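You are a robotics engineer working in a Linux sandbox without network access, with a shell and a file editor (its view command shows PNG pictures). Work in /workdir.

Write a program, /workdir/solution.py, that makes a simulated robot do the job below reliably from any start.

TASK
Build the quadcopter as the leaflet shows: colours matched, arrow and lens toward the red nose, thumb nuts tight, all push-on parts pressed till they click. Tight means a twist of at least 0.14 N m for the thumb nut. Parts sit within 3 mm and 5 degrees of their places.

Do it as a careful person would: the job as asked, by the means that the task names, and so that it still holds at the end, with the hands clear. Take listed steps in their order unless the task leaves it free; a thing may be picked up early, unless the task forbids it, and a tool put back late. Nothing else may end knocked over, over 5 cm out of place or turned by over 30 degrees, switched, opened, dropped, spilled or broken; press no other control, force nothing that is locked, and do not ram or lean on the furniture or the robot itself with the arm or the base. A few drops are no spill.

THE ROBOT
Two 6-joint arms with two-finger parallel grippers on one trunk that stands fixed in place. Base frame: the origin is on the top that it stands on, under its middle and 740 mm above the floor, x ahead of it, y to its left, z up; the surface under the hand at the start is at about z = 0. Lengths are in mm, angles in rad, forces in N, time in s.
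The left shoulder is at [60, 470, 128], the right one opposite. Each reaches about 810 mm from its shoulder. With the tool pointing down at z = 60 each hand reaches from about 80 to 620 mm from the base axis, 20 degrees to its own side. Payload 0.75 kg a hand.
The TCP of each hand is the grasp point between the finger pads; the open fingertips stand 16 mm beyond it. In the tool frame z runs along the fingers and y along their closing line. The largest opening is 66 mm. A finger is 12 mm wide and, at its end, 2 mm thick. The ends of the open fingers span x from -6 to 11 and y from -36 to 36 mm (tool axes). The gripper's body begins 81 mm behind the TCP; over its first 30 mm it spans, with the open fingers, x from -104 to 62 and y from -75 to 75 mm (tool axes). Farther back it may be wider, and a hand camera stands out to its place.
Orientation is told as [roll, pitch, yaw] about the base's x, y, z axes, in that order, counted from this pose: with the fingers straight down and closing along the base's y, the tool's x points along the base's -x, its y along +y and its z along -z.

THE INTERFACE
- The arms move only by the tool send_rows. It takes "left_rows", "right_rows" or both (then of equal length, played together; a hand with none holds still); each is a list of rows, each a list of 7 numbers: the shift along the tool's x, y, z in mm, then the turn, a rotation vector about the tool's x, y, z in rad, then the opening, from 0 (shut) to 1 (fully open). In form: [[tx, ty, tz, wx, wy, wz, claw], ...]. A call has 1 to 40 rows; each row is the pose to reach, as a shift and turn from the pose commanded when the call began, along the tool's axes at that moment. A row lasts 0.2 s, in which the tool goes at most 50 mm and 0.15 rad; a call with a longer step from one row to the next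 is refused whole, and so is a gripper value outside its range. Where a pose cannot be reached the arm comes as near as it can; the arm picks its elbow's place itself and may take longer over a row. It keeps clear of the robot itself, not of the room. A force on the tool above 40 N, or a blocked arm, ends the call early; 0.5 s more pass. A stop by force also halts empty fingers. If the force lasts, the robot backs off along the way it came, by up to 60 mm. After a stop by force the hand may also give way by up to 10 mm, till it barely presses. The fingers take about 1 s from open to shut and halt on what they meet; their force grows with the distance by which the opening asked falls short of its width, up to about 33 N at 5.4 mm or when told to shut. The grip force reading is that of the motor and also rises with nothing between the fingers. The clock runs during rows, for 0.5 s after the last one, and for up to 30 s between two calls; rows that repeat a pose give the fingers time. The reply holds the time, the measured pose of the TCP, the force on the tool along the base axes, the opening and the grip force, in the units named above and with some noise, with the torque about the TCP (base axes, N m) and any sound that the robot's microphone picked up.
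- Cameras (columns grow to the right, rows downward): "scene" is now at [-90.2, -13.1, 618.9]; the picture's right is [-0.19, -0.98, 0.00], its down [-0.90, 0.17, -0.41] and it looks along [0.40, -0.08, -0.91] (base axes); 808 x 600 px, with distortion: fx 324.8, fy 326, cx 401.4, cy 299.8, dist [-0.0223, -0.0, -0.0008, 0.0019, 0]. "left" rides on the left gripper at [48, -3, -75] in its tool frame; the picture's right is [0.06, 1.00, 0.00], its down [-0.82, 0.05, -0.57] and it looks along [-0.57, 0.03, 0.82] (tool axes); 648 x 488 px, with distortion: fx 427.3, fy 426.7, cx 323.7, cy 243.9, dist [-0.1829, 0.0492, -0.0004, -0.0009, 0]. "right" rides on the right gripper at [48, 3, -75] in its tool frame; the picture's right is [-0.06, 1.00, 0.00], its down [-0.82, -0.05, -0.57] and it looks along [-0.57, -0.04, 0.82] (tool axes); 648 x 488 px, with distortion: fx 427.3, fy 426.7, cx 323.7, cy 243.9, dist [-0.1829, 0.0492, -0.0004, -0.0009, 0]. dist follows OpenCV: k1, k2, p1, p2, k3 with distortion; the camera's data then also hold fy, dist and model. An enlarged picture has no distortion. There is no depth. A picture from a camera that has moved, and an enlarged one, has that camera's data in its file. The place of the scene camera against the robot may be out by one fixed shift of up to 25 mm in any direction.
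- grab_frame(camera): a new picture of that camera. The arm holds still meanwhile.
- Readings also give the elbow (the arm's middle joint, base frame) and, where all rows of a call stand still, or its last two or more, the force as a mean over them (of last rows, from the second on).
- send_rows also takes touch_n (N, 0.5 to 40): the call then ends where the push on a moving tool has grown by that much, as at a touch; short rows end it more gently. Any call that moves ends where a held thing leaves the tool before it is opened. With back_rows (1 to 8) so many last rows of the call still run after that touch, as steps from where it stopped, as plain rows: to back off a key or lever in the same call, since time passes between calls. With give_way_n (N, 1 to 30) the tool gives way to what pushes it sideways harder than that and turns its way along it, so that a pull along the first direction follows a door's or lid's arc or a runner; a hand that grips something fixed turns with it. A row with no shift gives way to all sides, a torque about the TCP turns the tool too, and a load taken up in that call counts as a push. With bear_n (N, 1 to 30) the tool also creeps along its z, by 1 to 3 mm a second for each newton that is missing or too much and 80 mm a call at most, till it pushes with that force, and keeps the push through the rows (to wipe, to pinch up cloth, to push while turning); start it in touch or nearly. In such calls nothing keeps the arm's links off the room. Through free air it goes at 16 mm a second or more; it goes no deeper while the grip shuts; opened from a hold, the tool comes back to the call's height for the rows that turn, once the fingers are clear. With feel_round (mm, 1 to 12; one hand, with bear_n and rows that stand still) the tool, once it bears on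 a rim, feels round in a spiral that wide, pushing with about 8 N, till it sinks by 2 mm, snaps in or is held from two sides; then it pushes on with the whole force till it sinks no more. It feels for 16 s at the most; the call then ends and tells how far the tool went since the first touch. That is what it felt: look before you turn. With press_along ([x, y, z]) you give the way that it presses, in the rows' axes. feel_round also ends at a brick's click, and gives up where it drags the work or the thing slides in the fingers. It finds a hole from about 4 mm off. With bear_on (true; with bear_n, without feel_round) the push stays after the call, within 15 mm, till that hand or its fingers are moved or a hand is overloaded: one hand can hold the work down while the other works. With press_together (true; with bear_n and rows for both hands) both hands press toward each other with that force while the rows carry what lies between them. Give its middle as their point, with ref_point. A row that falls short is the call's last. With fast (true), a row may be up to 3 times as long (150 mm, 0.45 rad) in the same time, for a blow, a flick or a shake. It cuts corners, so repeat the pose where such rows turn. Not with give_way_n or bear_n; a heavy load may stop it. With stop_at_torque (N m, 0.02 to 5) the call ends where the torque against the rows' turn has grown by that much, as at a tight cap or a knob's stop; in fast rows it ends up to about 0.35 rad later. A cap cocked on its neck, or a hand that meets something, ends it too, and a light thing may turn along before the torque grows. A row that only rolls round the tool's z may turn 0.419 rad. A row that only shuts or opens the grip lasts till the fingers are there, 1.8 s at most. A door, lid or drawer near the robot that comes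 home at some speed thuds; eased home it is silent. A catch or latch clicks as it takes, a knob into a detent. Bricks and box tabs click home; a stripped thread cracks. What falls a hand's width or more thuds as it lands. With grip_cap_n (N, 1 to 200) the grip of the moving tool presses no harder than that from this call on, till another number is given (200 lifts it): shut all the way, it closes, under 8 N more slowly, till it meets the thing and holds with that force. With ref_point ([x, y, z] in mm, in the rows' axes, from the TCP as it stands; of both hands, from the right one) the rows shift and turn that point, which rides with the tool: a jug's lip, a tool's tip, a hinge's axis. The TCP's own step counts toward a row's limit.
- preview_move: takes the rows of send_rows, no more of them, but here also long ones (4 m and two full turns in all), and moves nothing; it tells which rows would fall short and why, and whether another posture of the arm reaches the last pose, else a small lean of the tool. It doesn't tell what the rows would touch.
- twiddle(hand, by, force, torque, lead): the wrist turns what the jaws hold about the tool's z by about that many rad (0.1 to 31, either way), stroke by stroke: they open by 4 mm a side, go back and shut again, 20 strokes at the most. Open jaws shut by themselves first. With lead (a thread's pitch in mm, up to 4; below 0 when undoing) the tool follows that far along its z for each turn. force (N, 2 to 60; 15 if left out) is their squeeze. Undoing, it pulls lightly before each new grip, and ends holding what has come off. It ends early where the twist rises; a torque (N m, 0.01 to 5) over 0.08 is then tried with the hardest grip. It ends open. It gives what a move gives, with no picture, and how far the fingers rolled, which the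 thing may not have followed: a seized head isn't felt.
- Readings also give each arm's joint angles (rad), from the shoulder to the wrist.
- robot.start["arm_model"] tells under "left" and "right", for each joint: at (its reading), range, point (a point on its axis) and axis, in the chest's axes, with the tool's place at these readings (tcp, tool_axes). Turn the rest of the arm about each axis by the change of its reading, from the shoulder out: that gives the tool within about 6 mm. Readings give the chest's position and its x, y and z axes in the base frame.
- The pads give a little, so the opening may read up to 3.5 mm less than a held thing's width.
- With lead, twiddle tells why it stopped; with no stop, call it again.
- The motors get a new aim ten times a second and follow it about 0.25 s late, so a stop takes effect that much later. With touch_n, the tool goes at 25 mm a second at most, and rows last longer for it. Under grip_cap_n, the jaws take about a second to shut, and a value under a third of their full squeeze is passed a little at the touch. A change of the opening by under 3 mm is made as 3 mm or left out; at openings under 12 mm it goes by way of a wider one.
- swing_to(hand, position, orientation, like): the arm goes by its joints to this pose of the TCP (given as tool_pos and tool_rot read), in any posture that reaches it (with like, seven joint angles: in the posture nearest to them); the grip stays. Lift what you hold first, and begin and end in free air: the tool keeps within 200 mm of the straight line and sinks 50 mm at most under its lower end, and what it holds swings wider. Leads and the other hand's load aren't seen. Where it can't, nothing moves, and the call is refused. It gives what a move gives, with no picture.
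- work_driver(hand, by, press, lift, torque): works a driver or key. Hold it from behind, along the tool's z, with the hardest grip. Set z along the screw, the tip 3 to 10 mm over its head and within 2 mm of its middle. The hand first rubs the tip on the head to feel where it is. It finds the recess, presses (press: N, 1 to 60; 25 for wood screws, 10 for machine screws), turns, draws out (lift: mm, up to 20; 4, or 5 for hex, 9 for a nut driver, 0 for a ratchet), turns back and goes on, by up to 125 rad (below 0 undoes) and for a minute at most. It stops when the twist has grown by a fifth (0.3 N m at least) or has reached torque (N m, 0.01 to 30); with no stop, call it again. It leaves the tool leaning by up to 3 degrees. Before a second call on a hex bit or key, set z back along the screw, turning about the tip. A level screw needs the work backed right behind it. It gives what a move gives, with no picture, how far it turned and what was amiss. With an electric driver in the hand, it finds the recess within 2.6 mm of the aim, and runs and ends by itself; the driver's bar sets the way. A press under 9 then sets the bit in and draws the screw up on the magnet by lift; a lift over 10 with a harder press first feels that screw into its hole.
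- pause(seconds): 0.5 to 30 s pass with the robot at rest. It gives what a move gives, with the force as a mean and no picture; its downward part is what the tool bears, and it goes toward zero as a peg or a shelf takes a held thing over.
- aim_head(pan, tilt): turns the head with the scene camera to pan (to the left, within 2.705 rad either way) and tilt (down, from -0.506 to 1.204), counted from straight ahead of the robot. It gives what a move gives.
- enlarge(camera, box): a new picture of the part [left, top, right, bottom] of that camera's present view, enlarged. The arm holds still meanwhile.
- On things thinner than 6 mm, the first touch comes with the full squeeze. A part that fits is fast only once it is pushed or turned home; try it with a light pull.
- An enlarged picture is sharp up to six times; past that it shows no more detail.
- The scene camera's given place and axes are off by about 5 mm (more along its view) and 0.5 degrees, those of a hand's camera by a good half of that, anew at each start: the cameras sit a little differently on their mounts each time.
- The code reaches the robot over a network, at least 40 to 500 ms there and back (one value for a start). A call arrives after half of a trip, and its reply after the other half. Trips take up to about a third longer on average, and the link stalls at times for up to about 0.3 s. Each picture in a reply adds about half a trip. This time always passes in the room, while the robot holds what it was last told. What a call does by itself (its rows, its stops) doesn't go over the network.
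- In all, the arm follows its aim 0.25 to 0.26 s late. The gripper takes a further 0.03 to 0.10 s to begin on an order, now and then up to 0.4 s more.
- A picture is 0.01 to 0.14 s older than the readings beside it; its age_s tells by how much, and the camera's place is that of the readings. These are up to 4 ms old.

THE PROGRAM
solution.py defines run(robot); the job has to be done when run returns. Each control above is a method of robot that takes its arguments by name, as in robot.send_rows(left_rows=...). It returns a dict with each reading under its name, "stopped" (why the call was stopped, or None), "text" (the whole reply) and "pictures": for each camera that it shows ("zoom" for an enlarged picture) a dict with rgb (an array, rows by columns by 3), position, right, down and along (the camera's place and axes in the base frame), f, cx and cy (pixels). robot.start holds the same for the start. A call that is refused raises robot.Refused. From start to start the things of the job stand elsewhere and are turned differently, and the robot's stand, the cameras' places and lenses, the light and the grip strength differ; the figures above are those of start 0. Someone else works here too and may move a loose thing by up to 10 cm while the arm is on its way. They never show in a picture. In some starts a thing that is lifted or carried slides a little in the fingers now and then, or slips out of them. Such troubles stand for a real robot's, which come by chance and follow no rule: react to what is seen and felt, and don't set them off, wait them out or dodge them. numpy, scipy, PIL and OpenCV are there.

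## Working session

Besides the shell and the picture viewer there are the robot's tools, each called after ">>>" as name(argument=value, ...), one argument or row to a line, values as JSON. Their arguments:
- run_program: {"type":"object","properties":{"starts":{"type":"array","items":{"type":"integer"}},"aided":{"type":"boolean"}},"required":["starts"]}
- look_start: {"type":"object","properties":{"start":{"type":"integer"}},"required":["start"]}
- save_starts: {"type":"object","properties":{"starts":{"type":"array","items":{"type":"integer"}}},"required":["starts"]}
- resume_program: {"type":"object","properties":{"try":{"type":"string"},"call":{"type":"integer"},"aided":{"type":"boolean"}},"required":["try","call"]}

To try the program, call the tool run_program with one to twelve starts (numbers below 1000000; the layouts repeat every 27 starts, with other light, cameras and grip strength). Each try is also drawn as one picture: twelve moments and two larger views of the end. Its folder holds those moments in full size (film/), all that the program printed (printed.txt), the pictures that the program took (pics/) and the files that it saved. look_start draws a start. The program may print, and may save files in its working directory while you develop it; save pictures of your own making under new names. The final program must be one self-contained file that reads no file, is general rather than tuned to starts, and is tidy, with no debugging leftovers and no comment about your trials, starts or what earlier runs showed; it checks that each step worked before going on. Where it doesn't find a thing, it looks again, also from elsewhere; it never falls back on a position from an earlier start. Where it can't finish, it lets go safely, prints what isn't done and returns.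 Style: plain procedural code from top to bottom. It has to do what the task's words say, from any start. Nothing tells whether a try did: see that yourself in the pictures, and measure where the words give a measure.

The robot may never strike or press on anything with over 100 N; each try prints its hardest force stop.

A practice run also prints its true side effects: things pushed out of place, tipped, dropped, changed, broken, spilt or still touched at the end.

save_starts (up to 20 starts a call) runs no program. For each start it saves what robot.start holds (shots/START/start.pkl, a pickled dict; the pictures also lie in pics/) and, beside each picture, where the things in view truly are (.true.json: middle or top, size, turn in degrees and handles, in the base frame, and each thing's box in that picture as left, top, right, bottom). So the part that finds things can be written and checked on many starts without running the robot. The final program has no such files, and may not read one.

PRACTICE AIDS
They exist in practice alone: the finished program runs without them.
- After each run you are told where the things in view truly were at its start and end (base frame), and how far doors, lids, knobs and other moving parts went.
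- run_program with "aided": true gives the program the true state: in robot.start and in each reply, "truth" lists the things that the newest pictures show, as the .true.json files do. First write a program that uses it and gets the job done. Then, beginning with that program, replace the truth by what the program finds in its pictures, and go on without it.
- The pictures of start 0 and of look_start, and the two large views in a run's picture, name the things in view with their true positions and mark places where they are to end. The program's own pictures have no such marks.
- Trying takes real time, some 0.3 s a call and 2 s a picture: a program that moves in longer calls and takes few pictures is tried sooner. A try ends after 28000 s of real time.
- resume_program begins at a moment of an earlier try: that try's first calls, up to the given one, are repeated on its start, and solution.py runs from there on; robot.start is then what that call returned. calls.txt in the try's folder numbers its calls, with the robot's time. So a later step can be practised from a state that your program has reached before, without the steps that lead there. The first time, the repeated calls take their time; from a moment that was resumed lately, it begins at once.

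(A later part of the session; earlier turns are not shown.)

```bash
cd /workdir/dev; sed -n 330,720p src.py
```

```text
    frames = links(hand, joints)
    axes = np.array([frame[:3, :3] @ axis for frame, axis in zip(frames, JOINT_AXES)])
    return np.c_[np.cross(axes, [frames[6][:3, 3] - frame[:3, 3] for frame in frames[:6]]), axes].T


def joints_for(hand, tool):
    """The joint angles (elbow up) that put the tool there; the arm stretched out if it is too far."""
    x, y, z = tool[:3, 3] - WRIST_TO_TCP * tool[:3, 2] - SHOULDER[hand]
    upper, span = norm(UPPER_ARM), norm((x, y, z))
    bend = np.arccos(np.clip((span ** 2 - upper ** 2 - FOREARM ** 2) / (2 * upper * FOREARM), -1, 1))
    lean = np.arctan2(np.hypot(x, y), z) - np.arctan2(FOREARM * np.sin(bend), upper + FOREARM * np.cos(bend))
    waist, crank = np.arctan2(y, x), np.arctan2(UPPER_ARM[0], UPPER_ARM[2])
    w = (turn(0, 0, waist) @ turn(0, lean + bend, 0)).T @ tool
    return np.array([waist, lean - crank, bend + crank, np.arctan2(w[1, 2], w[0, 2]),
                     np.arccos(np.clip(w[2, 2], -1, 1)), np.arctan2(w[2, 1], -w[2, 0])])


def lever(offset):
    """Carries a small shift and turn over to a point at this offset."""
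    matrix = np.eye(6)
    matrix[:3, 3:] = np.cross(offset, np.eye(3))
    return matrix


def weight_levers(hand, joints):
    """The levers (in 100 mm) by which the hand's weight turns each joint."""
    return -(lever(-120 * links(hand, joints)[6][:3, 2]) @ jacobian(hand, joints))[2] / 100


# ---------------------------------------------------------------- the parts

STUD_CIRCLE, MOTOR_REACH, DECK_TOP = 48.0, 62.0, 21.0
CORNERS = [turn(0, 0, PI / 4 + k * PI / 2) for k in range(4)]
TRAYS = dict(controller=0.0, canopy=0.0, battery=-50.0, camera=47.0, antenna=-85.0)
CORNER_COLOURS = ("purple", "orange", "purple", "orange")
FINGER = [(9.25, -0.06, 15.75), (9.25, 1.49, 15.75), (-0.78, -0.06, 15.75), (-0.78, 1.49, 15.75),
          (19.5, 5.7, -40.8), (19.5, 29.7, -40.8), (-28.7, 7.75, -60.8), (-28.7, 60, -60.8)]


def lobe(x0, x1, r, z0, z1):
    angles = np.arange(4) * PI / 6
    return slab([(x0, r), *zip(x1 + r * np.cos(angles), r * np.sin(angles))], z0, z1)


def rounded(x0, x1, y, corner, z0, z1):
    return slab([(x + side * corner * a, y - corner * b) for x, side in ((x0, 1), (x1, -1))
                 for a, b in ((0, 1), (0.3, 0.3), (1, 0))], z0, z1)


def fingers(opening, colour="finger"):
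    return [solid([(x, side * (opening / 2 + y), z) for x, y, z in FINGER], colour) for side in (-1, 1)]


def body_shape(_):
    shape = [(slab([(29.8, 14), (14, 29.8), (-29.8, 14), (-14, 29.8)], 2.75, 8), "black"),
             (slab([(30.5, 12.8), (61.9, 12.8), (81.7, 0.01)], 3.5, 7.4), "red"), (drum(15, 0, 2.75), "vague")]
    for corner, colour in zip(CORNERS, CORNER_COLOURS):
        shape += [(apply(corner, points), name) for points, name in (
            (lobe(20, STUD_CIRCLE, 14, 3, 7.6), "black"),
            (block(33, 55, 9.4, 12.45, 8, 12, 0.6), colour), (block(33, 55, -12.45, -9.4, 8, 12, 0.6), colour),
            (lathe([(2.5, 8), (2.5, 27.8), (1.7, 28.8)], STUD_CIRCLE), "steel"))]
    return shape


def arm_shape(colour):
    x = MOTOR_REACH
    return [(block(-10, x, -9.05, 9.05, 0, 9.05, 0.5), colour), (drum(14.2, 0, 9.05, x, 0, 0.5), colour),
            (drum(5, -8, 0, x, 0, 0.5), colour), (drum(11, 9.05, 13.1, x), "vague"),
            (drum(12.95, 13.1, 28.2, x, 0, 1.05), "black"), (lathe([(2.5, 28.2), (2.5, 34.5), (1.5, 36.2)], x), "steel"),
            (drum(3.08, 9.05, 9.07), "hole"), (block(20, x - 11, -2.6, 2.6, 9.05, 10.2), "vague")]


def deck_shape(_):
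    shape = []
    for z0, z1, colour in ((3.6, 3.85, "grey"), (0, 3.6, "side")):
        shape += [(rounded(-74, 60, 22, 6, z0, z1), colour), (block(-22, 22, -28, 28, z0, z1), colour),
                  (lobe(50, 85, 10, z0, z1) * (-1, 1, 1), colour)]
        shape += [(apply(corner, lobe(20, STUD_CIRCLE, 10, z0, z1)), colour) for corner in CORNERS]
    shape += [(apply(corner, drum(3.12, 3.85, 4, STUD_CIRCLE)), "hole") for corner in CORNERS]
    for kind, length, width, top in (("controller", 17.9, 17.9, 8), ("camera", 12.9, 12.9, 8), ("battery", 22.9, 17.9, 14)):
        for k, (out, half) in enumerate([(length, width - 2.5), (width, length)] * 2):
            wall = shift(TRAYS[kind]) @ turn(0, 0, k * PI / 2)
            shape += [(apply(wall, block(out - 1.5, out, -half, half, 3.85, top - 0.05)), "side"),
                      (apply(wall, block(out - 1.5, out, -half, half, top - 0.05, top)), "top")]
    return shape + [(lathe([(2.5, 3.85), (2.5, 10.6), (1.3, 12.4)], TRAYS["antenna"]), "yellow")]


def nut_shape(_):
    return [(drum(7, 0.04, 2.98), "side"), (drum(9.75, 3, 13), "steel"), (drum(9.63, 13, 13.02), "top"),
            (drum(2.9, 13.02, 13.04), "hole"), (drum(9.63, 2.98, 3), "top"), (drum(6.8, 0.02, 0.04), "boss"),
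            (drum(2.9, 0, 0.02), "hole")]


def controller_shape(_):
    return [(block(-15, 15, -15, 15, 0, 8.8, 1), "black"), (block(-15, 15, -15, 15, 8.8, 13.2, 0.5), "green"),
            (slab([(12, 0.01), (2, 8.1)], 13.2, 13.3), "white"), (slab([(-8, 3), (2, 3)], 13.2, 13.3), "white")]


def canopy_shape(_):
    return [(np.vstack([rounded(-half, half, half, 3, z0, z1)
                        for half, z0, z1 in ((21, 0, 15.5), (17.6, 21, 21), (10.25, 24.2, 24.2))]), "yellow")]


def battery_shape(_):
    return [(block(-20, 20, -15, 15, 0, 26, 2), "blue")]


def camera_shape(_):
    lens = lathe([(6.4, 10), (6.4, 17.7), (4.8, 19.2)])
    return [(block(-10, 10, -10, 10, 0, 22, 1.2), "red"), (apply(shift(0, 0, 14) @ turn(0, PI / 2, 0), lens), "black")]


def antenna_shape(_):
    return [(drum(7.93, 0, 8.9, bevel=0.5), "black"), (drum(7.93, 8.9, 15.9, bevel=1.2), "black"),
            (drum(2.1, 15.9, 36.3), "black"), (drum(6.83, 36.3, 46, bevel=1.1), "black")]


def propeller_shape(colour):
    twist = turn(0.36 if colour == "orange" else -0.36, 0, 0)
    blade = apply(shift(0, 0, 5.6) @ twist, slab([(6, 1.85), (14, 6.45), (27, 7.9), (41, 6.25), (50, 2.5)], -0.5, 0.5))
    hub = lathe([(7.45, 0), (7.45, 10.85), (6.9, 14.3), (4.75, 16.9), (0.5, 17.75)])
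    return [(hub, colour), (blade, colour), (blade * (-1, -1, 1), colour)]


SHAPES = dict(body=body_shape, arm=arm_shape, deck=deck_shape, nut=nut_shape, controller=controller_shape,
              canopy=canopy_shape, battery=battery_shape, camera=camera_shape, antenna=antenna_shape,
              propeller=propeller_shape)
# kind, the colour that it is looked for by, how many there are
KIT = [("body", "red", 1), ("arm", "orange", 2), ("arm", "purple", 2), ("deck", "grey", 1), ("nut", "top", 4),
       ("controller", "green", 1), ("canopy", "yellow", 1), ("battery", "blue", 1), ("camera", "red", 1),
       ("antenna", "black", 1), ("propeller", "orange", 2), ("propeller", "purple", 2)]
# the turn about its z after which a part looks the same, where that is not a full one
SYMMETRY = dict(nut=0, antenna=0, canopy=PI / 2, battery=PI, propeller=PI)
# the directions in a part's frame that may point down as it rests on the table: as laid out, and after a fall
LAID_OUT = dict(arm=[(-0.1, 0, -1)], antenna=[(0, 0, -1), (1, 0, 0.035)])
TIPPED = dict(arm=[(-0.07, 1, 0.07), (-0.07, -1, 0.07)], nut=[(1, 0, 0), (0, 0, 1)], propeller=[(0, 1, 0.08)],
              camera=[(-1, 0, 0), (0, 1, 0), (0, -1, 0), (0, 0, 1), (0.65, 0, -0.76)])


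def resting(solids, down):
    """The pose of a part that lies on the table with this direction down and its middle over the origin."""
    x, y, z = unit(np.array(down, float))
    tilt = turn(np.arccos(-z) * unit(np.array([-y, x + 1e-6, 0])))
    points = apply(tilt, np.vstack([s["points"] for s in solids]))
    return shift(-(points.min(0) + points.max(0)) * (0.5, 0.5, 0) - UP * points[:, 2].min()) @ tilt


def name_of(part):
    return (part["colour"] + " ") * (part["kind"] in ("arm", "propeller")) + part["kind"]


def middle_of(part):
    return apply(part["pose"], part["middle"])


def top_of(part):
    return max(s["points"][:, 2].max() for s in part["solids"])


def bulk(solids):
    points = np.vstack([s["points"] for s in solids])
    middle = (points.min(0) + points.max(0)) / 2
    return dict(solids=solids, middle=middle, radius=norm(points - middle, axis=1).max())


def new_part(kind, colour):
    solids = [solid(points, name) for points, name in SHAPES[kind](colour)]
    rests = [resting(solids, down) for down in LAID_OUT.get(kind, [-UP])]
    return dict(kind=kind, colour=colour, rests=rests, rest=rests[-1], place="table", pose=None, merit=0.0, failed=[],
                last=np.array([250.0, 0, 0]), sought=False, **bulk(solids))


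# ---------------------------------------------------------------- searching a picture

def silhouette(things, lens, size):
    """Paints solids, given by their corners and their rank; gives the running number of the solid at each pixel, or -1."""
    canvas = np.full(size, -1, np.int16)
    for number, (points, _) in sorted(enumerate(things), key=lambda thing: thing[1][1]):
        cv2.fillConvexPoly(canvas, cv2.convexHull(np.round(lens(points) * 16).astype(np.int32)), number, cv2.LINE_8, 4)
    return canvas


def hidden_pixels(pic, things):
    """Where in the picture the things, given in the camera's frame, block the view."""
    mask = np.zeros(pic["rgb"].shape[:2], np.float32)
    rows, cols = np.mgrid[0:mask.shape[0]:4, 0:mask.shape[1]:4]
    hit = first_hits(things, to_rays(pic, np.c_[cols.ravel(), rows.ravel()]))[1] >= 0
    mask[::4, ::4] = hit.reshape(rows.shape)
    return cv2.dilate(mask, np.ones((11, 11)))


def colour_maps(rgb, colours):
    """For each colour, how well the pixels agree with it, from -1 to 1."""
    mat = likeness(rgb, "mat")
    plain = dict(hole=likeness(rgb, "black"), vague=0.5 + 0 * mat, side=0.7 - 0.4 * mat, steel=0.7 - 0.4 * mat)
    return {c: 2 * (likeness(rgb, c) if c in HUES else plain.get(c, 1 - mat)).astype(np.float32) - 1 for c in colours}


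def scan(shot, part, poses, reach):
    """Tries the poses, each shifted by up to reach mm; gives (score, pose) pairs, the best first."""
    pic, camera = shot["pics"][0], shot["camera"]
    centres = np.array([apply(pose, part["middle"]) for pose in poses])
    centre = centres.mean(0)
    along = unit(centre - camera[:3, 3])
    right = unit(np.cross(camera[:3, 1], along))
    view = shift(camera[:3, 3])
    view[:3, :3] = np.c_[right, np.cross(along, right), along]
    distance = norm(centre - camera[:3, 3])
    grain = max(part["radius"] / 22, 0.7 * distance / pic["f"])
    half = int((1.15 * part["radius"] + norm(centres - centre, axis=1).max()) / grain) + 4
    slack = int(reach / grain) + 1
    rows, cols = np.mgrid[-half - slack:half + slack + 1, -half - slack:half + slack + 1] * grain
    rays = np.dstack([cols, rows, distance + 0 * rows]) @ (camera[:3, :3].T @ view[:3, :3]).T
    rays = np.clip(rays[..., :2] / np.maximum(rays[..., 2:], 1), -1.3, 1.3)
    pixels = to_pixels(pic, rays).astype(np.float32)
    rgb = cv2.remap(pic["rgb"], pixels, None, cv2.INTER_LINEAR) * pic["gain"]
    known = 1 - cv2.remap(shot["hidden"], pixels, None, cv2.INTER_LINEAR, borderValue=1)
    colours = [s["colour"] for s in part["solids"]]
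    maps = {c: m * known for c, m in colour_maps(rgb, {*colours, *ON_ITS_SIDE.values(), "mat"}).items()}
    to_view, results = inv(view), []

    def lens(points):
        seen = apply(to_view, points)
        return seen[:, :2] / seen[:, 2:] * distance / grain + half

    for pose in poses:
        placed, on_its_side = [apply(pose, s["points"]) for s in part["solids"]], abs(pose[2, 2]) < 0.5
        canvas = silhouette([(p, -p.mean(0) @ along if on_its_side else p[:, 2].max()) for p in placed], lens, (2 * half + 1,) * 2)
        inside = (canvas >= 0).astype(np.float32)
        names = [ON_ITS_SIDE.get(c, c) for c in colours] if on_its_side else colours
        masks = {c: np.isin(canvas, [i for i, name in enumerate(names) if name == c]).astype(np.float32) for c in set(names)}
        masks["mat"] = cv2.dilate(inside, np.ones((7, 7))) - inside
        weights = {c: np.sqrt(m.sum()) * (c != "vague") for c, m in masks.items()}
        score = sum(cv2.matchTemplate(maps[c], masks[c], cv2.TM_CCORR) / weight
                    for c, weight in weights.items() if weight) / sum(weights.values())
        row, col = np.unravel_index(score.argmax(), score.shape)
        ray = view[:3, :3] @ ((col - slack) * grain, (row - slack) * grain, distance)
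        moved = camera[:3, 3] + ray * (centre[2] - camera[2, 3]) / ray[2] - centre
        results.append((float(score.max()), shift(moved) @ pose))
    return sorted(results, key=lambda result: -result[0])


def all_turns(part, spot, rest):
    """The part resting over the spot, turned every way that looks different."""
    period = SYMMETRY.get(part["kind"], 2 * PI) if rest[2, 2] ** 2 > 0.8 else 2 * PI
    return [shift(spot[0], spot[1]) @ turn(0, 0, yaw) @ rest for yaw in np.arange(0, period + 0.01, PI / 12)[:-1 if period else 1]]


def blobs(shot, colour):
    """Patches of a colour that lie on the mat: their places on the table and their areas."""
    pic, camera = shot["pics"][0], shot["camera"]
    small = cv2.resize(pic["rgb"], None, fx=0.5, fy=0.5, interpolation=cv2.INTER_AREA) * pic["gain"]
    free = shot["hidden"][::2, ::2] == 0
    if "mat" not in shot:
        shot["mat"] = (likeness(small, "mat") > 0.5) & free
    mask = ((colour_maps(small, [colour])[colour] > 0) & free).astype(np.uint8)
    count, labels, stats, middles = cv2.connectedComponentsWithStats(cv2.morphologyEx(mask, cv2.MORPH_CLOSE, np.ones((3, 3))))
    found = []
    for k in np.flatnonzero(stats[1:, 4] > 5) + 1:
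        ray = np.r_[to_rays(pic, middles[k] * 2 + 0.5)[0], 1]
        way = camera[:3, :3] @ ray
        depth = (12 - camera[2, 3]) / min(way[2], -0.01)
        spot, area = camera[:3, 3] + way * depth, stats[k, 4] * (2 * depth / pic["f"]) ** 2
        if -60 < spot[0] < 760 and abs(spot[1]) < 760 and 50 < area < 15000:
            blob = (labels == k).astype(np.uint8)
            around = (cv2.dilate(blob, np.ones((3, 3)), iterations=int(4 * pic["f"] / depth) + 1) > blob) & free
            if shot["mat"][around].sum() > 0.25 * around.sum():
                found.append((spot, area))
    return found


# the area in mm2 that a part shows of the colour it is looked for by
AREAS = dict(body=(300, 1800), arm=(250, 3000), deck=(1500, 15000), nut=(50, 700), controller=(200, 1600),
             canopy=(500, 4000), battery=(400, 3500), camera=(150, 1400), antenna=(80, 1200), propeller=(200, 2200))


def sightings(shot, part):
    """Everything in the picture that looks like the part: (score, pose) pairs, the best first."""
    low, high = AREAS[part["kind"]]
    found = []
    for spot, area in blobs(shot, part["colour"]):
        if low < area < high:
            anchor = apply(part["rest"], (52, 0, 0)) * (1, 1, 0) if part["kind"] == "body" else np.zeros(3)
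            poses = [pose for rest in part["rests"] if rest[2, 2] > -0.5 for pose in all_turns(part, spot, shift(-anchor) @ rest)]
            found.append(scan(shot, part, poses, 0.5 * part["radius"] + 4)[0])
    found.sort(key=lambda result: -result[0])
    return [(score, pose) for k, (score, pose) in enumerate(found)
            if all(norm(apply(pose, part["middle"]) - apply(other, part["middle"])) > 15 for _, other in found[:k])]


# ---------------------------------------------------------------- the map

# An arm's error terms, with their usual values and spreads: six joint offsets, the sag of four joints,
# the fingers' place on the wrist, the stand's place, and a remainder that holds near one posture only.
ERROR_USUAL = np.r_[0, 0.003, 0, 0, 0, 0, 0, 0.001, 0.02, 0, -0.6, 0, -0.4, 0, 0, 0, 0, 1.3, 0, 0, np.zeros(6)]
ERROR_SPREAD = np.r_[0.012, 0.008, 0.006, 0.035, 0.028, 0.02, 0.001, 0.001, 0.04, 0.005,
                     0.4, 0.3, 1.2, 0.003, 0.003, 5, 2.5, 1.2, 0.003, 0.007, [0.6] * 3, [0.003] * 3]
TERMS = dict(left=np.arange(26), right=np.arange(26, 52))


def tool_reading(w, hand):
    pose = shift(w["reply"][hand + "_tool_pos"])
    pose[:3, :3] = Rotation.from_euler("xyz", w["reply"][hand + "_tool_rot"]).as_matrix()
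    return pose @ FINGERS_DOWN


def joint_reading(w, hand):
    return joints_for(hand, tool_reading(w, hand))


def fading(w, hand, joints):
    return np.exp(-norm((joints - w["looked"][hand]) * (1, 1, 1, 1, 1, 0.3)) / 0.7)


def true_tool(w, hand, joints=None):
    """Where the tool truly is when the joints read so."""
    joints = joint_reading(w, hand) if joints is None else joints
    terms = w["error"][TERMS[hand]]
    sag = np.r_[0, terms[6:10] * weight_levers(hand, joints)[1:5], 0]
    tool = links(hand, joints + terms[:6] + sag)[6] @ nudged(np.eye(4), np.r_[terms[10:15], 0])
    stand = lever(tool[:3, 3] - SHOULDER[hand])[:, :5]
    return nudged(tool, stand @ terms[15:20] + fading(w, hand, joints) * terms[20:])


def error_slopes(hand, joints):
    """How the true tool pose changes with each error term."""
    slopes, tool = jacobian(hand, joints), links(hand, joints)[6]
    return np.c_[slopes, (slopes * weight_levers(hand, joints))[:, 1:5], np.kron(np.eye(2), tool[:3, :3])[:, :5],
                 lever(tool[:3, 3] - SHOULDER[hand])[:, :5], np.eye(6)]


def reading_for(w, hand, tool):
    """What the arm reads when the tool is truly there."""
    reading = tool
    for _ in range(4):
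        joints = joints_for(hand, reading)
        reading = tool @ inv(true_tool(w, hand, joints)) @ links(hand, joints)[6]
    return reading


def doubt(w, part, spread):
    """Loosens the map's hold on a part by this spread (mm, rad)."""
    w["cov"][part["slot"], part["slot"]] += np.square(spread)


def put_on_map(w, part, pose, spread=(50, 50, 0.15, 0.003, 0.003, 0.5)):
    """Enters a part as resting on the table about there."""
    part["rest"] = max(part["rests"], key=lambda rest: rest[2, :3] @ pose[2, :3])
    middle = apply(pose, part["middle"])
    flat = turn(0, 0, yaw_of(pose @ inv(part["rest"]))) @ part["rest"]
    part["pose"] = shift((middle - apply(flat, part["middle"])) * (1, 1, 0)) @ flat
    w["cov"][part["slot"]] = w["cov"][:, part["slot"]] = 0
    doubt(w, part, spread)


def lying(w, *but):
    """The parts known to lie on the table, the drone among them."""
    return [part for part in w["parts"] if part["pose"] is not None and not any(part is other for other in but)]


def surprise(w, shot, part, seen):
    """A sighting's departure from the map, the slopes of that departure, and its covariance."""
    slopes = np.zeros((6, len(w["cov"])))
    slopes[:, part["slot"]] = np.eye(6)
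    slopes[:, TERMS[shot["hand"]]] = (-lever(part["pose"][:3, 3] - shot["tool"][:3, 3])
                                      @ error_slopes(shot["hand"], shot["joints"]))
    return gap(part["pose"], seen), slopes, slopes @ w["cov"] @ slopes.T


def learn(w, shot, part, seen, information):
    """Folds a sighting into the map and the arm's error terms, unless it fits neither."""
    sight = apply(seen, part["middle"]) - shot["camera"][:3, 3]
    noise = np.diag(np.square([0.1] * 3 + [0.002 + 0.1 / part["radius"]] * 3))
    noise[:3, :3] += np.outer(sight, sight) * (0.002 + 0.1 / part["radius"]) ** 2
    miss, slopes, cov = surprise(w, shot, part, seen)
    weight = np.linalg.solve(np.eye(6) + information @ (noise + cov), information)
    if miss @ weight @ miss > 60:
        return False
    gain = w["cov"] @ slopes.T @ weight / max(1, miss @ weight @ miss / 15)
    step = gain @ miss
    w["cov"] = w["cov"] - gain @ slopes @ w["cov"]
    w["cov"] = (w["cov"] + w["cov"].T) / 2
    w["error"] += step[:len(w["error"])]
    for other in lying(w):
        other["pose"] = nudged(other["pose"], step[other["slot"]])
    shot["tool"] = true_tool(w, shot["hand"], shot["joints"])
    shot["camera"] = shot["tool"] @ w["mount"][shot["hand"]]
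    return True


# ---------------------------------------------------------------- looking
```

```bash
cd /workdir/dev; sed -n 720,1100p src.py
```

```text
# ---------------------------------------------------------------- looking

def camera_pose(raw):
    pose = shift(raw["position"])
    pose[:3, :3] = Rotation.from_matrix(np.array([raw["right"], raw["down"], raw["along"]]).T).as_matrix()
    return pose


def find_mount(w, hand, raw):
    """The camera's true place on the tool, from the fingers in its picture; None if they aren't made out."""
    given = inv(camera_pose(raw)) @ tool_reading(w, hand)
    tool, quality, _, _ = fit([picture(raw)], np.eye(4), fingers(w["reply"][hand + "_opening"], "black"), given,
                              [3, 3, 3, 0.004, 0.004, 0.004], reaches=(40, 25, 14, 6, 3))
    return inv(tool), quality


def take_shot(w, hand, zoom_on=None, span=45.0):
    """A picture by the hand's camera and, if a point is given, an enlarged one of the span around it."""
    joints = joint_reading(w, hand)
    fade, remainder = fading(w, hand, joints), TERMS[hand][20:]
    w["error"][remainder] *= fade
    w["cov"][remainder] *= fade
    w["cov"][:, remainder] *= fade
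    w["cov"][remainder, remainder] += (1.02 - fade ** 2) * ERROR_SPREAD[20:] ** 2
    w["looked"][hand] = joints
    tool = true_tool(w, hand)
    pic = picture(w["robot"].grab_frame(camera=hand)["pictures"][hand])
    jaws = fingers(w["reply"][hand + "_opening"])
    shot = dict(hand=hand, joints=joints, tool=tool, camera=tool @ w["mount"][hand], pics=[pic], jaws=jaws)
    back, held = inv(w["mount"][hand]), w["held"][hand]
    shot["hidden"] = hidden_pixels(pic, [(jaws, back)] + ([(held["solids"], back @ held["grip"])] if held else []))
    if zoom_on is not None:
        seen = apply(inv(shot["camera"]), zoom_on)
        size = np.array(pic["rgb"].shape[1::-1])
        half = size * min(0.5, span * pic["f"] / seen[2] / size[1])
        middle = np.clip(to_pixels(pic, seen[:2] / seen[2]), half, size - half)
        box = [int(edge) for edge in (*(middle - half), *(middle + half))]
        shot["pics"].append(dict(picture(w["robot"].enlarge(camera=hand, box=box)["pictures"]["zoom"]), gain=pic["gain"]))
    return shot


def in_the_way(w, shot, part, pose):
    """The things that may hide the part at this pose or stand behind it, as (solids, pose) pairs."""
    things = [(shot["jaws"], shot["tool"])]
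    held = w["held"][shot["hand"]]
    if held is not None and held is not part:
        things.append((held["solids"], shot["tool"] @ held["grip"]))
    return things + [(other["solids"], other["pose"]) for other in lying(w, part)
                     if norm(other["pose"][:2, 3] - pose[:2, 3]) < other["radius"] + part["radius"] + 40]


def in_view(shot, point, margin=15):
    seen = apply(inv(shot["camera"]), point)
    if seen[2] < 20 or norm(seen[:2]) > 1.2 * seen[2]:
        return False
    col, row = to_pixels(shot["pics"][0], seen[:2] / seen[2])
    return in_frame(shot["pics"][0], np.array([col, row]), margin) and not shot["hidden"][int(row), int(col)]


def refine(w, shot, part, pose, spread=(8, 8, 5, 0.04, 0.04, 0.12)):
    """Fits a part's outline, starting from this pose; gives the pose, the fit's quality and its information."""
    others = in_the_way(w, shot, part, pose)
    courses = [(10, 5, 3)] + [(30, 20, 14, 8, 5, 3)] * (part is w["body"])
    found, quality, count, information = max((fit(shot["pics"][:1], shot["camera"], part["solids"], pose, spread, others, reaches)
                                              for reaches in courses), key=lambda result: result[1])
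    if len(shot["pics"]) > 1:
        found, quality, count, information = fit(shot["pics"], shot["camera"], part["solids"], found, spread, others,
                                                 (6, 4), prior=pose)
    return found, quality * min(1, count / 20), information


def observe(w, shot, part, reach=0.0, least=None):
    """Checks that a part lies where the map has it, give or take reach mm, and improves the map by it."""
    pose = part["pose"]
    if reach:
        score, pose = scan(shot, part, [pose], reach)[0]
        if score < 0.25:
            return False
    spread = np.hypot(3 * np.sqrt(np.diag(surprise(w, shot, part, pose)[2])), [2 + reach / 3] * 3 + [0.02] * 3)
    pose, quality, information = refine(w, shot, part, pose, spread)
    say('  observe', name_of(part), quality, deg(gap(part["pose"], pose)))  #D
    return quality > (least or (0.22 if part is w["body"] else 0.35)) and learn(w, shot, part, pose, information)


def best_match(w, shot, part, poses, reach, favoured=None):
    """Of these poses, each shifted by up to reach mm, the one that looks most like the part: merit, pose, information.

    A match that is turned like the favoured pose wins a close call.
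    """
    results, matches = scan(shot, part, poses, reach), []
    for k, (score, pose) in enumerate(results):
        if len(matches) < 4 and score > 0.8 * results[0][0] and all(norm(gap(pose, other)[3:]) > 0.5 for _, other in results[:k]):
            closer = [nudged(pose, np.r_[0, 0, 0, 0, 0, yaw]) for yaw in (-0.13, -0.065, 0, 0.065, 0.13)]
            score, pose = scan(shot, part, closer, 0.15 * part["radius"] + 2)[0]
            pose, quality, information = refine(w, shot, part, pose)
            as_expected = favoured is not None and turned_alike(part, pose, favoured)
            matches.append((score * quality * (1.2 if as_expected else 1), pose, information))
    say('  match', name_of(part), [(round(m[0], 2), int(np.degrees(yaw_of(m[1])))) for m in matches])  #D
    return max(matches, key=lambda match: match[0], default=(0.0, None, None))


def alike(part, other):
    return (part["kind"], part["colour"]) == (other["kind"], other["colour"])


def nearest_look(part, pose, near):
    """Of the poses in which the part looks as it does in this one, that nearest to the other."""
    period = SYMMETRY.get(part["kind"], 2 * PI)
    twist = yaw_of(inv(pose) @ near)
    return pose @ turn(0, 0, twist - wrapped(twist, period) if period else twist)


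def turned_alike(part, pose, other):
    return norm(gap(nearest_look(part, pose, other), other)[3:]) < 0.3


def part_of_another(part, pose, others):
    """Whether what looks like this part is rather a piece of a larger one."""
    return any(other["radius"] > part["radius"]
               and depth_in(other["solids"], apply(inv(other["pose"]) @ pose, [part["middle"]])) > -6 for other in others)


def blot_out(shot, part):
    """Hides a part that is accounted for, so that its neighbours stand out by themselves."""
    for s in part["solids"]:
        seen = apply(inv(shot["camera"]) @ part["pose"], s["points"])
        pixels = to_pixels(shot["pics"][0], np.clip(seen[:, :2] / np.maximum(seen[:, 2:], 1), -1.3, 1.3))
        hull = cv2.convexHull(pixels.round().astype(np.int32))
        cv2.fillConvexPoly(shot["hidden"], hull, 1)
        cv2.polylines(shot["hidden"], [hull], True, 1, 3)


def likely_sightings(shot, part):
    """The sightings of a part that its outline bears out: (merit, pose in the camera, information), the best first."""
    found = []
    for score, pose in sightings(shot, part):
        if score > 0.3:
            pose, quality, _, information = fit(shot["pics"][:1], shot["camera"], part["solids"], pose,
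                                                [15, 15, 15, 0.08, 0.08, 0.2], [(shot["jaws"], shot["tool"])], (10, 5, 3))
            if score * quality > (0.33 if part["kind"] == "nut" else 0.24):
                found.append((score * quality, inv(shot["camera"]) @ pose, information))
    return sorted(found, key=lambda sighting: -sighting[0])


def take_stock(w, shot):
    """Enters all that a picture shows of the loose parts into the map, the largest first."""
    loose = sorted((part for part in w["parts"] if part["place"] == "table" and not part.get("built")),
                   key=lambda part: -part["radius"])
    matched = []
    if w["body"].get("built"):
        blot_out(shot, w["body"])
    for sample in [part for k, part in enumerate(loose) if not any(alike(part, other) for other in loose[:k])]:
        for merit, seen, information in likely_sightings(shot, sample):
            pose = shot["camera"] @ seen
            twins = [part for part in loose if alike(part, sample) and not any(part is other for other in matched)]
            if not twins or part_of_another(sample, pose, lying(w)):
                continue
            part = min(twins, key=lambda twin: np.inf if twin["pose"] is None else norm(twin["pose"][:2, 3] - pose[:2, 3]))
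            if part["pose"] is None or not learn(w, shot, part, nearest_look(part, pose, part["pose"]), information):
                if part["pose"] is None or norm(middle_of(part) - apply(pose, part["middle"])) > 18:
                    part = min(twins, key=lambda twin: twin["merit"])
                if merit < part["merit"]:
                    continue
                put_on_map(w, part, pose)
                learn(w, shot, part, pose, information)
            part["merit"] = max(part["merit"], merit)
            matched.append(part)
            blot_out(shot, part)
    for part in lying(w):
        if part_of_another(part, part["pose"], matched) and not part.get("built"):
            part.update(pose=None, merit=0.0)


def new_world(robot):
    """All that is known at the start."""
    parts = [new_part(kind, colour) for kind, colour, count in KIT for _ in range(count)]
    for k, part in enumerate(parts):
        part["slot"] = 52 + 6 * k + np.arange(6)
    w = dict(robot=robot, reply=robot.start, parts=parts, body=parts[0], error=np.tile(ERROR_USUAL, 2),
             cov=np.diag(np.r_[ERROR_SPREAD, ERROR_SPREAD, np.zeros(6 * len(parts))] ** 2))
    w["body"]["bare"] = w["body"]["solids"]
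    w["aim"] = {hand: tool_reading(w, hand) for hand in HANDS}
    w["looked"] = {hand: joint_reading(w, hand) for hand in HANDS}
    w["mount"] = {hand: find_mount(w, hand, robot.start["pictures"][hand])[0] for hand in HANDS}
    w["lens"] = {hand: picture(robot.start["pictures"][hand]) for hand in HANDS}
    w["claw"], w["held"] = dict.fromkeys(HANDS, 1.0), dict.fromkeys(HANDS)
    w.update(surveyed=False, site=None, snaps=0)
    w["free"] = np.zeros(LEAFLET_GRID.shape[:2], np.uint8)
    return w


# ---------------------------------------------------------------- moving

FULL_OPENING, TRAVEL_HEIGHT = 66.0, 150.0
JOINT_STIFFNESS = np.array([43.0, 265.0, 227.0, 10.4, 37.0, 10.4])
TIP = np.array([3.5, 0.0, 16.0])


class Setback(Exception):
    """A step did not go as it should."""


def play(hand, joints):
    """By how much each joint trails its command: the middle and half the width of its friction band."""
    load = weight_levers(hand, joints)[1]
    return np.array([0, 10 - 5 * load, 2, 0, -5, 0]) / 1000, np.array([1.6, 4 + 1.65 * abs(load), 6, 3, 3.5, 1.6]) / 1000


def trailing(hand, joints, aims):
    """What the joints will read after these commands."""
    for aim in aims:
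        wanted = joints_for(hand, aim)
        middle, half = play(hand, wanted)
        joints = np.clip(joints, wanted - middle - half, wanted - middle + half)
    return joints


def take_reply(w, hand, reply, reset):
    """Keeps a reply; reset tells that the robot has set its command to where the hand is."""
    w["reply"] = reply
    w["snaps"] += "snap" in reply["text"]
    if reset:
        joints = joint_reading(w, hand)
        w["aim"][hand] = links(hand, joints + play(hand, joints)[0])[6]
    return reply


def send(w, hand, aims, opening=None, free=True, **options):
    """Sends the commanded poses as rows and tells whether they all ran; free: nothing should be in the way."""
    if opening is not None:
        w["claw"][hand] = float(np.clip(opening / FULL_OPENING, 0, 1))
    expected, back = trailing(hand, joint_reading(w, hand), aims), inv(w["aim"][hand])
    rows = [[*(back @ aim)[:3, 3].tolist(), *turn_of(back @ aim).tolist(), w["claw"][hand]] for aim in aims]
    reply = w["robot"].send_rows(**{hand + "_rows": rows}, **options)
    cut = bool(reply["stopped"]) or "out of reach" in reply["text"]
    w["aim"][hand] = aims[-1]
    take_reply(w, hand, reply, cut)
    if free and not cut:
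        off = joint_reading(w, hand) - expected
        trust = 0.9 if norm(gap(inv(back), aims[-1])[:3]) > 20 else 0.5 / max(1, norm(jacobian(hand, expected)[:3] @ off) / 2.5)
        w["aim"][hand] = links(hand, joints_for(hand, aims[-1]) + trust * off)[6]
    dbg_reply(w, hand, reply, expected)  #D
    if w["held"][hand] and w["claw"][hand] == 0 and ("left the tool" in reply["text"] or reply[hand + "_opening"] < 3):
        raise Setback(f"the {name_of(w['held'][hand])} slipped out of the fingers")
    return not cut


def set_jaws(w, hand, opening, **options):
    return send(w, hand, [w["aim"][hand]] * 2, opening, free=False, **options)


def leg(hand, start, end, straight):
    """Poses after start up to end, a row's step apart: along a straight line, or else joint by joint."""
    first, last, step = joints_for(hand, start), joints_for(hand, end), gap(start, end)
    for count in range(1, 200):
        poses = [nudged(start, step * t) if straight else links(hand, first + (last - first) * t)[6]
                 for t in np.linspace(0, 1, count + 1)]
        steps = np.array([gap(a, b) for a, b in zip(poses, poses[1:])])
        if norm(steps[:, :3], axis=1).max() < 42 and norm(steps[:, 3:], axis=1).max() < 0.13:
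            break
    return poses[1:]


def follow(w, hand, aims, opening=None):
    for first in range(0, len(aims), 20):
        batch = aims[first:first + 20]
        if not send(w, hand, batch + batch[-1:], opening):
            raise Setback(f"the {hand} arm's move was cut short")


def attainable(hand, tool, near, margin=0.06):
    """The pose with its joints held within their ranges, coming from a pose near it."""
    beside = joints_for(hand, near)
    return links(hand, np.clip(beside + wrapped(joints_for(hand, tool) - beside), JOINT_LOW + margin, JOINT_HIGH - margin))[6]


def aim_to_reach(w, hand, goal, joints):
    """The command that brings the joints from these readings to the tool's goal."""
    wanted = joints_for(hand, attainable(hand, reading_for(w, hand, goal), links(hand, joints)[6], 0.03))
    middle, half = play(hand, wanted)
    return links(hand, wanted + middle + half * np.clip((wanted - joints) / 0.002, -1, 1))[6]


def move_to(w, hand, goal, opening=None):
    """A short straight move to a true pose of the tool."""
    follow(w, hand, leg(hand, w["aim"][hand], aim_to_reach(w, hand, goal, joint_reading(w, hand)), True), opening)


def shifts_to(w, hand, point, places, twist=(0, 0, 0)):
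    """Commands that turn the tool by twist and take its point through the places, friction allowed for."""
    wanted, joints, aims = joints_for(hand, nudged(w["aim"][hand], np.r_[0, 0, 0, twist])), joint_reading(w, hand), []
    for place in places:
        tool, (middle, half) = true_tool(w, hand, joints), play(hand, wanted)
        slopes = lever(tool[:3, :3] @ point) @ jacobian(hand, joints)
        to_joints, way, step, tries = inv(slopes)[:, :3], place - apply(tool, point), np.zeros(3), []
        for _ in range(150):
            lag = wanted + to_joints @ step - middle - joints
            left = way - slopes[:3] @ (lag - np.clip(lag, -half, half))
            tries.append((norm(left), step))
            step = step + 0.3 * left
        step = min(tries, key=lambda tried: tried[0])[1]
        wanted = wanted + to_joints @ step / max(1, norm(step) / 40, np.abs(to_joints @ step).max() / 0.15)
        aims.append(links(hand, wanted)[6])
        joints = trailing(hand, joints, aims[-1:])
    return aims


def step_to(w, hand, point, place, free=True, twist=(0, 0, 0)):
    """One small step of the tool's point toward a place; gives what is left of the way."""
    if not send(w, hand, shifts_to(w, hand, point, [place], twist) * 2, free=free):
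        raise Setback(f"the {hand} hand met something")
    return place - apply(true_tool(w, hand), point)


def steer(w, hand, point, goal, tolerance, stride=4.0):
    """Brings the tool to the goal in strides, and then its point sideways to within the tolerance."""
    start, place = apply(true_tool(w, hand), point), apply(goal, point)
    count, held_up = int(np.ceil(norm(place - start) / stride + 0.01)), 0
    for k in range(1, count + 8):
        twist = gap(true_tool(w, hand), goal)[3:]
        twist *= min(1, 0.06 / max(norm(twist), 1e-6)) * (norm(twist) > 0.007 and k <= count + 2)
        share = np.minimum(k / count * np.array([1.5, 1.5, 1]), 1)
        miss = step_to(w, hand, point, start + (place - start) * share, twist=twist)
        note('   miss', miss)  #D
        held_up = held_up + 1 if miss[2] < -2.2 and w["reply"][hand + "_wrist_force"][2] > 4 else 0
        if held_up > 2 or miss[2] < -7 and held_up or miss[2] < -12:
            raise Setback(f"the {hand} hand is held up")
        if k >= count and norm(miss * (1, 1, 0.4)) < tolerance * (1 + 0.1 * (k - count)):
            break
    return miss


def sink(w, hand, point, way, stride=2.0):
    """Moves the tool's point by way without correcting, so that what it meets can guide it."""
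    start = apply(true_tool(w, hand), point)
    shares = np.linspace(0, 1, int(np.clip(norm(way) / stride, 1, 30)) + 2)[1:]
    aims = shifts_to(w, hand, point, start + shares[:, None] * way)
    return send(w, hand, aims + aims[-1:], free=False)


def pressing(w, hand, point, force):
    """The command under which the tool, held up at its point where it is, presses down with this force."""
    joints = joint_reading(w, hand)
    levers = -(lever(tool_reading(w, hand)[:3, :3] @ point) @ jacobian(hand, joints))[2] / 1000
    middle, half = play(hand, joints)
    return links(hand, joints + middle + levers * force / JOINT_STIFFNESS + half * np.clip(levers * force, -1, 1))[6]


def press(w, hand, point, force):
    """Goes over gently to pressing straight down with the force; none lets go of the push."""
    start, step = w["aim"][hand], gap(w["aim"][hand], pressing(w, hand, point, force))
    aims = [nudged(start, step * share) for share in np.linspace(0, 1, int(norm(step[:3]) / 4) + 3)[1:]]
    return send(w, hand, aims + aims[-1:] * 2, free=False)


def wrist_of(hand, tool):
    return tool[:3, 3] - WRIST_TO_TCP * tool[:3, 2] - SHOULDER[hand]


def within_reach(hand, tool, span=596.0):
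    """The tool drawn toward the shoulder as far as the arm's length demands."""
    wrist = wrist_of(hand, tool)
    excess = norm(wrist[:2]) - np.sqrt(span ** 2 - wrist[2] ** 2)
    return shift(-max(excess, 0) * level(wrist)) @ tool


def lifted(hand, tool):
    return attainable(hand, within_reach(hand, shift(0, 0, max(TRAVEL_HEIGHT - tool[2, 3], 0)) @ tool), tool)


def in_the_clear(hand, tool):
    """The nearest pose where the hand can swing and roll clear of the pole, the leaflet and its own base."""
    x, y, _ = wrist_of(hand, tool)
    waist, reach = np.arctan2(y, x), np.hypot(x, y)
    around = shift(SHOULDER[hand])
    return attainable(hand, around @ turn(0, 0, np.clip(waist, -1.2, 1.2)) @ shift(np.clip(reach, 240, 420) - reach)
                      @ turn(0, 0, -waist) @ inv(around) @ tool, tool)


def travel(w, hand, goal, opening=None):
    """Takes the tool up, across and down to a true pose."""
```

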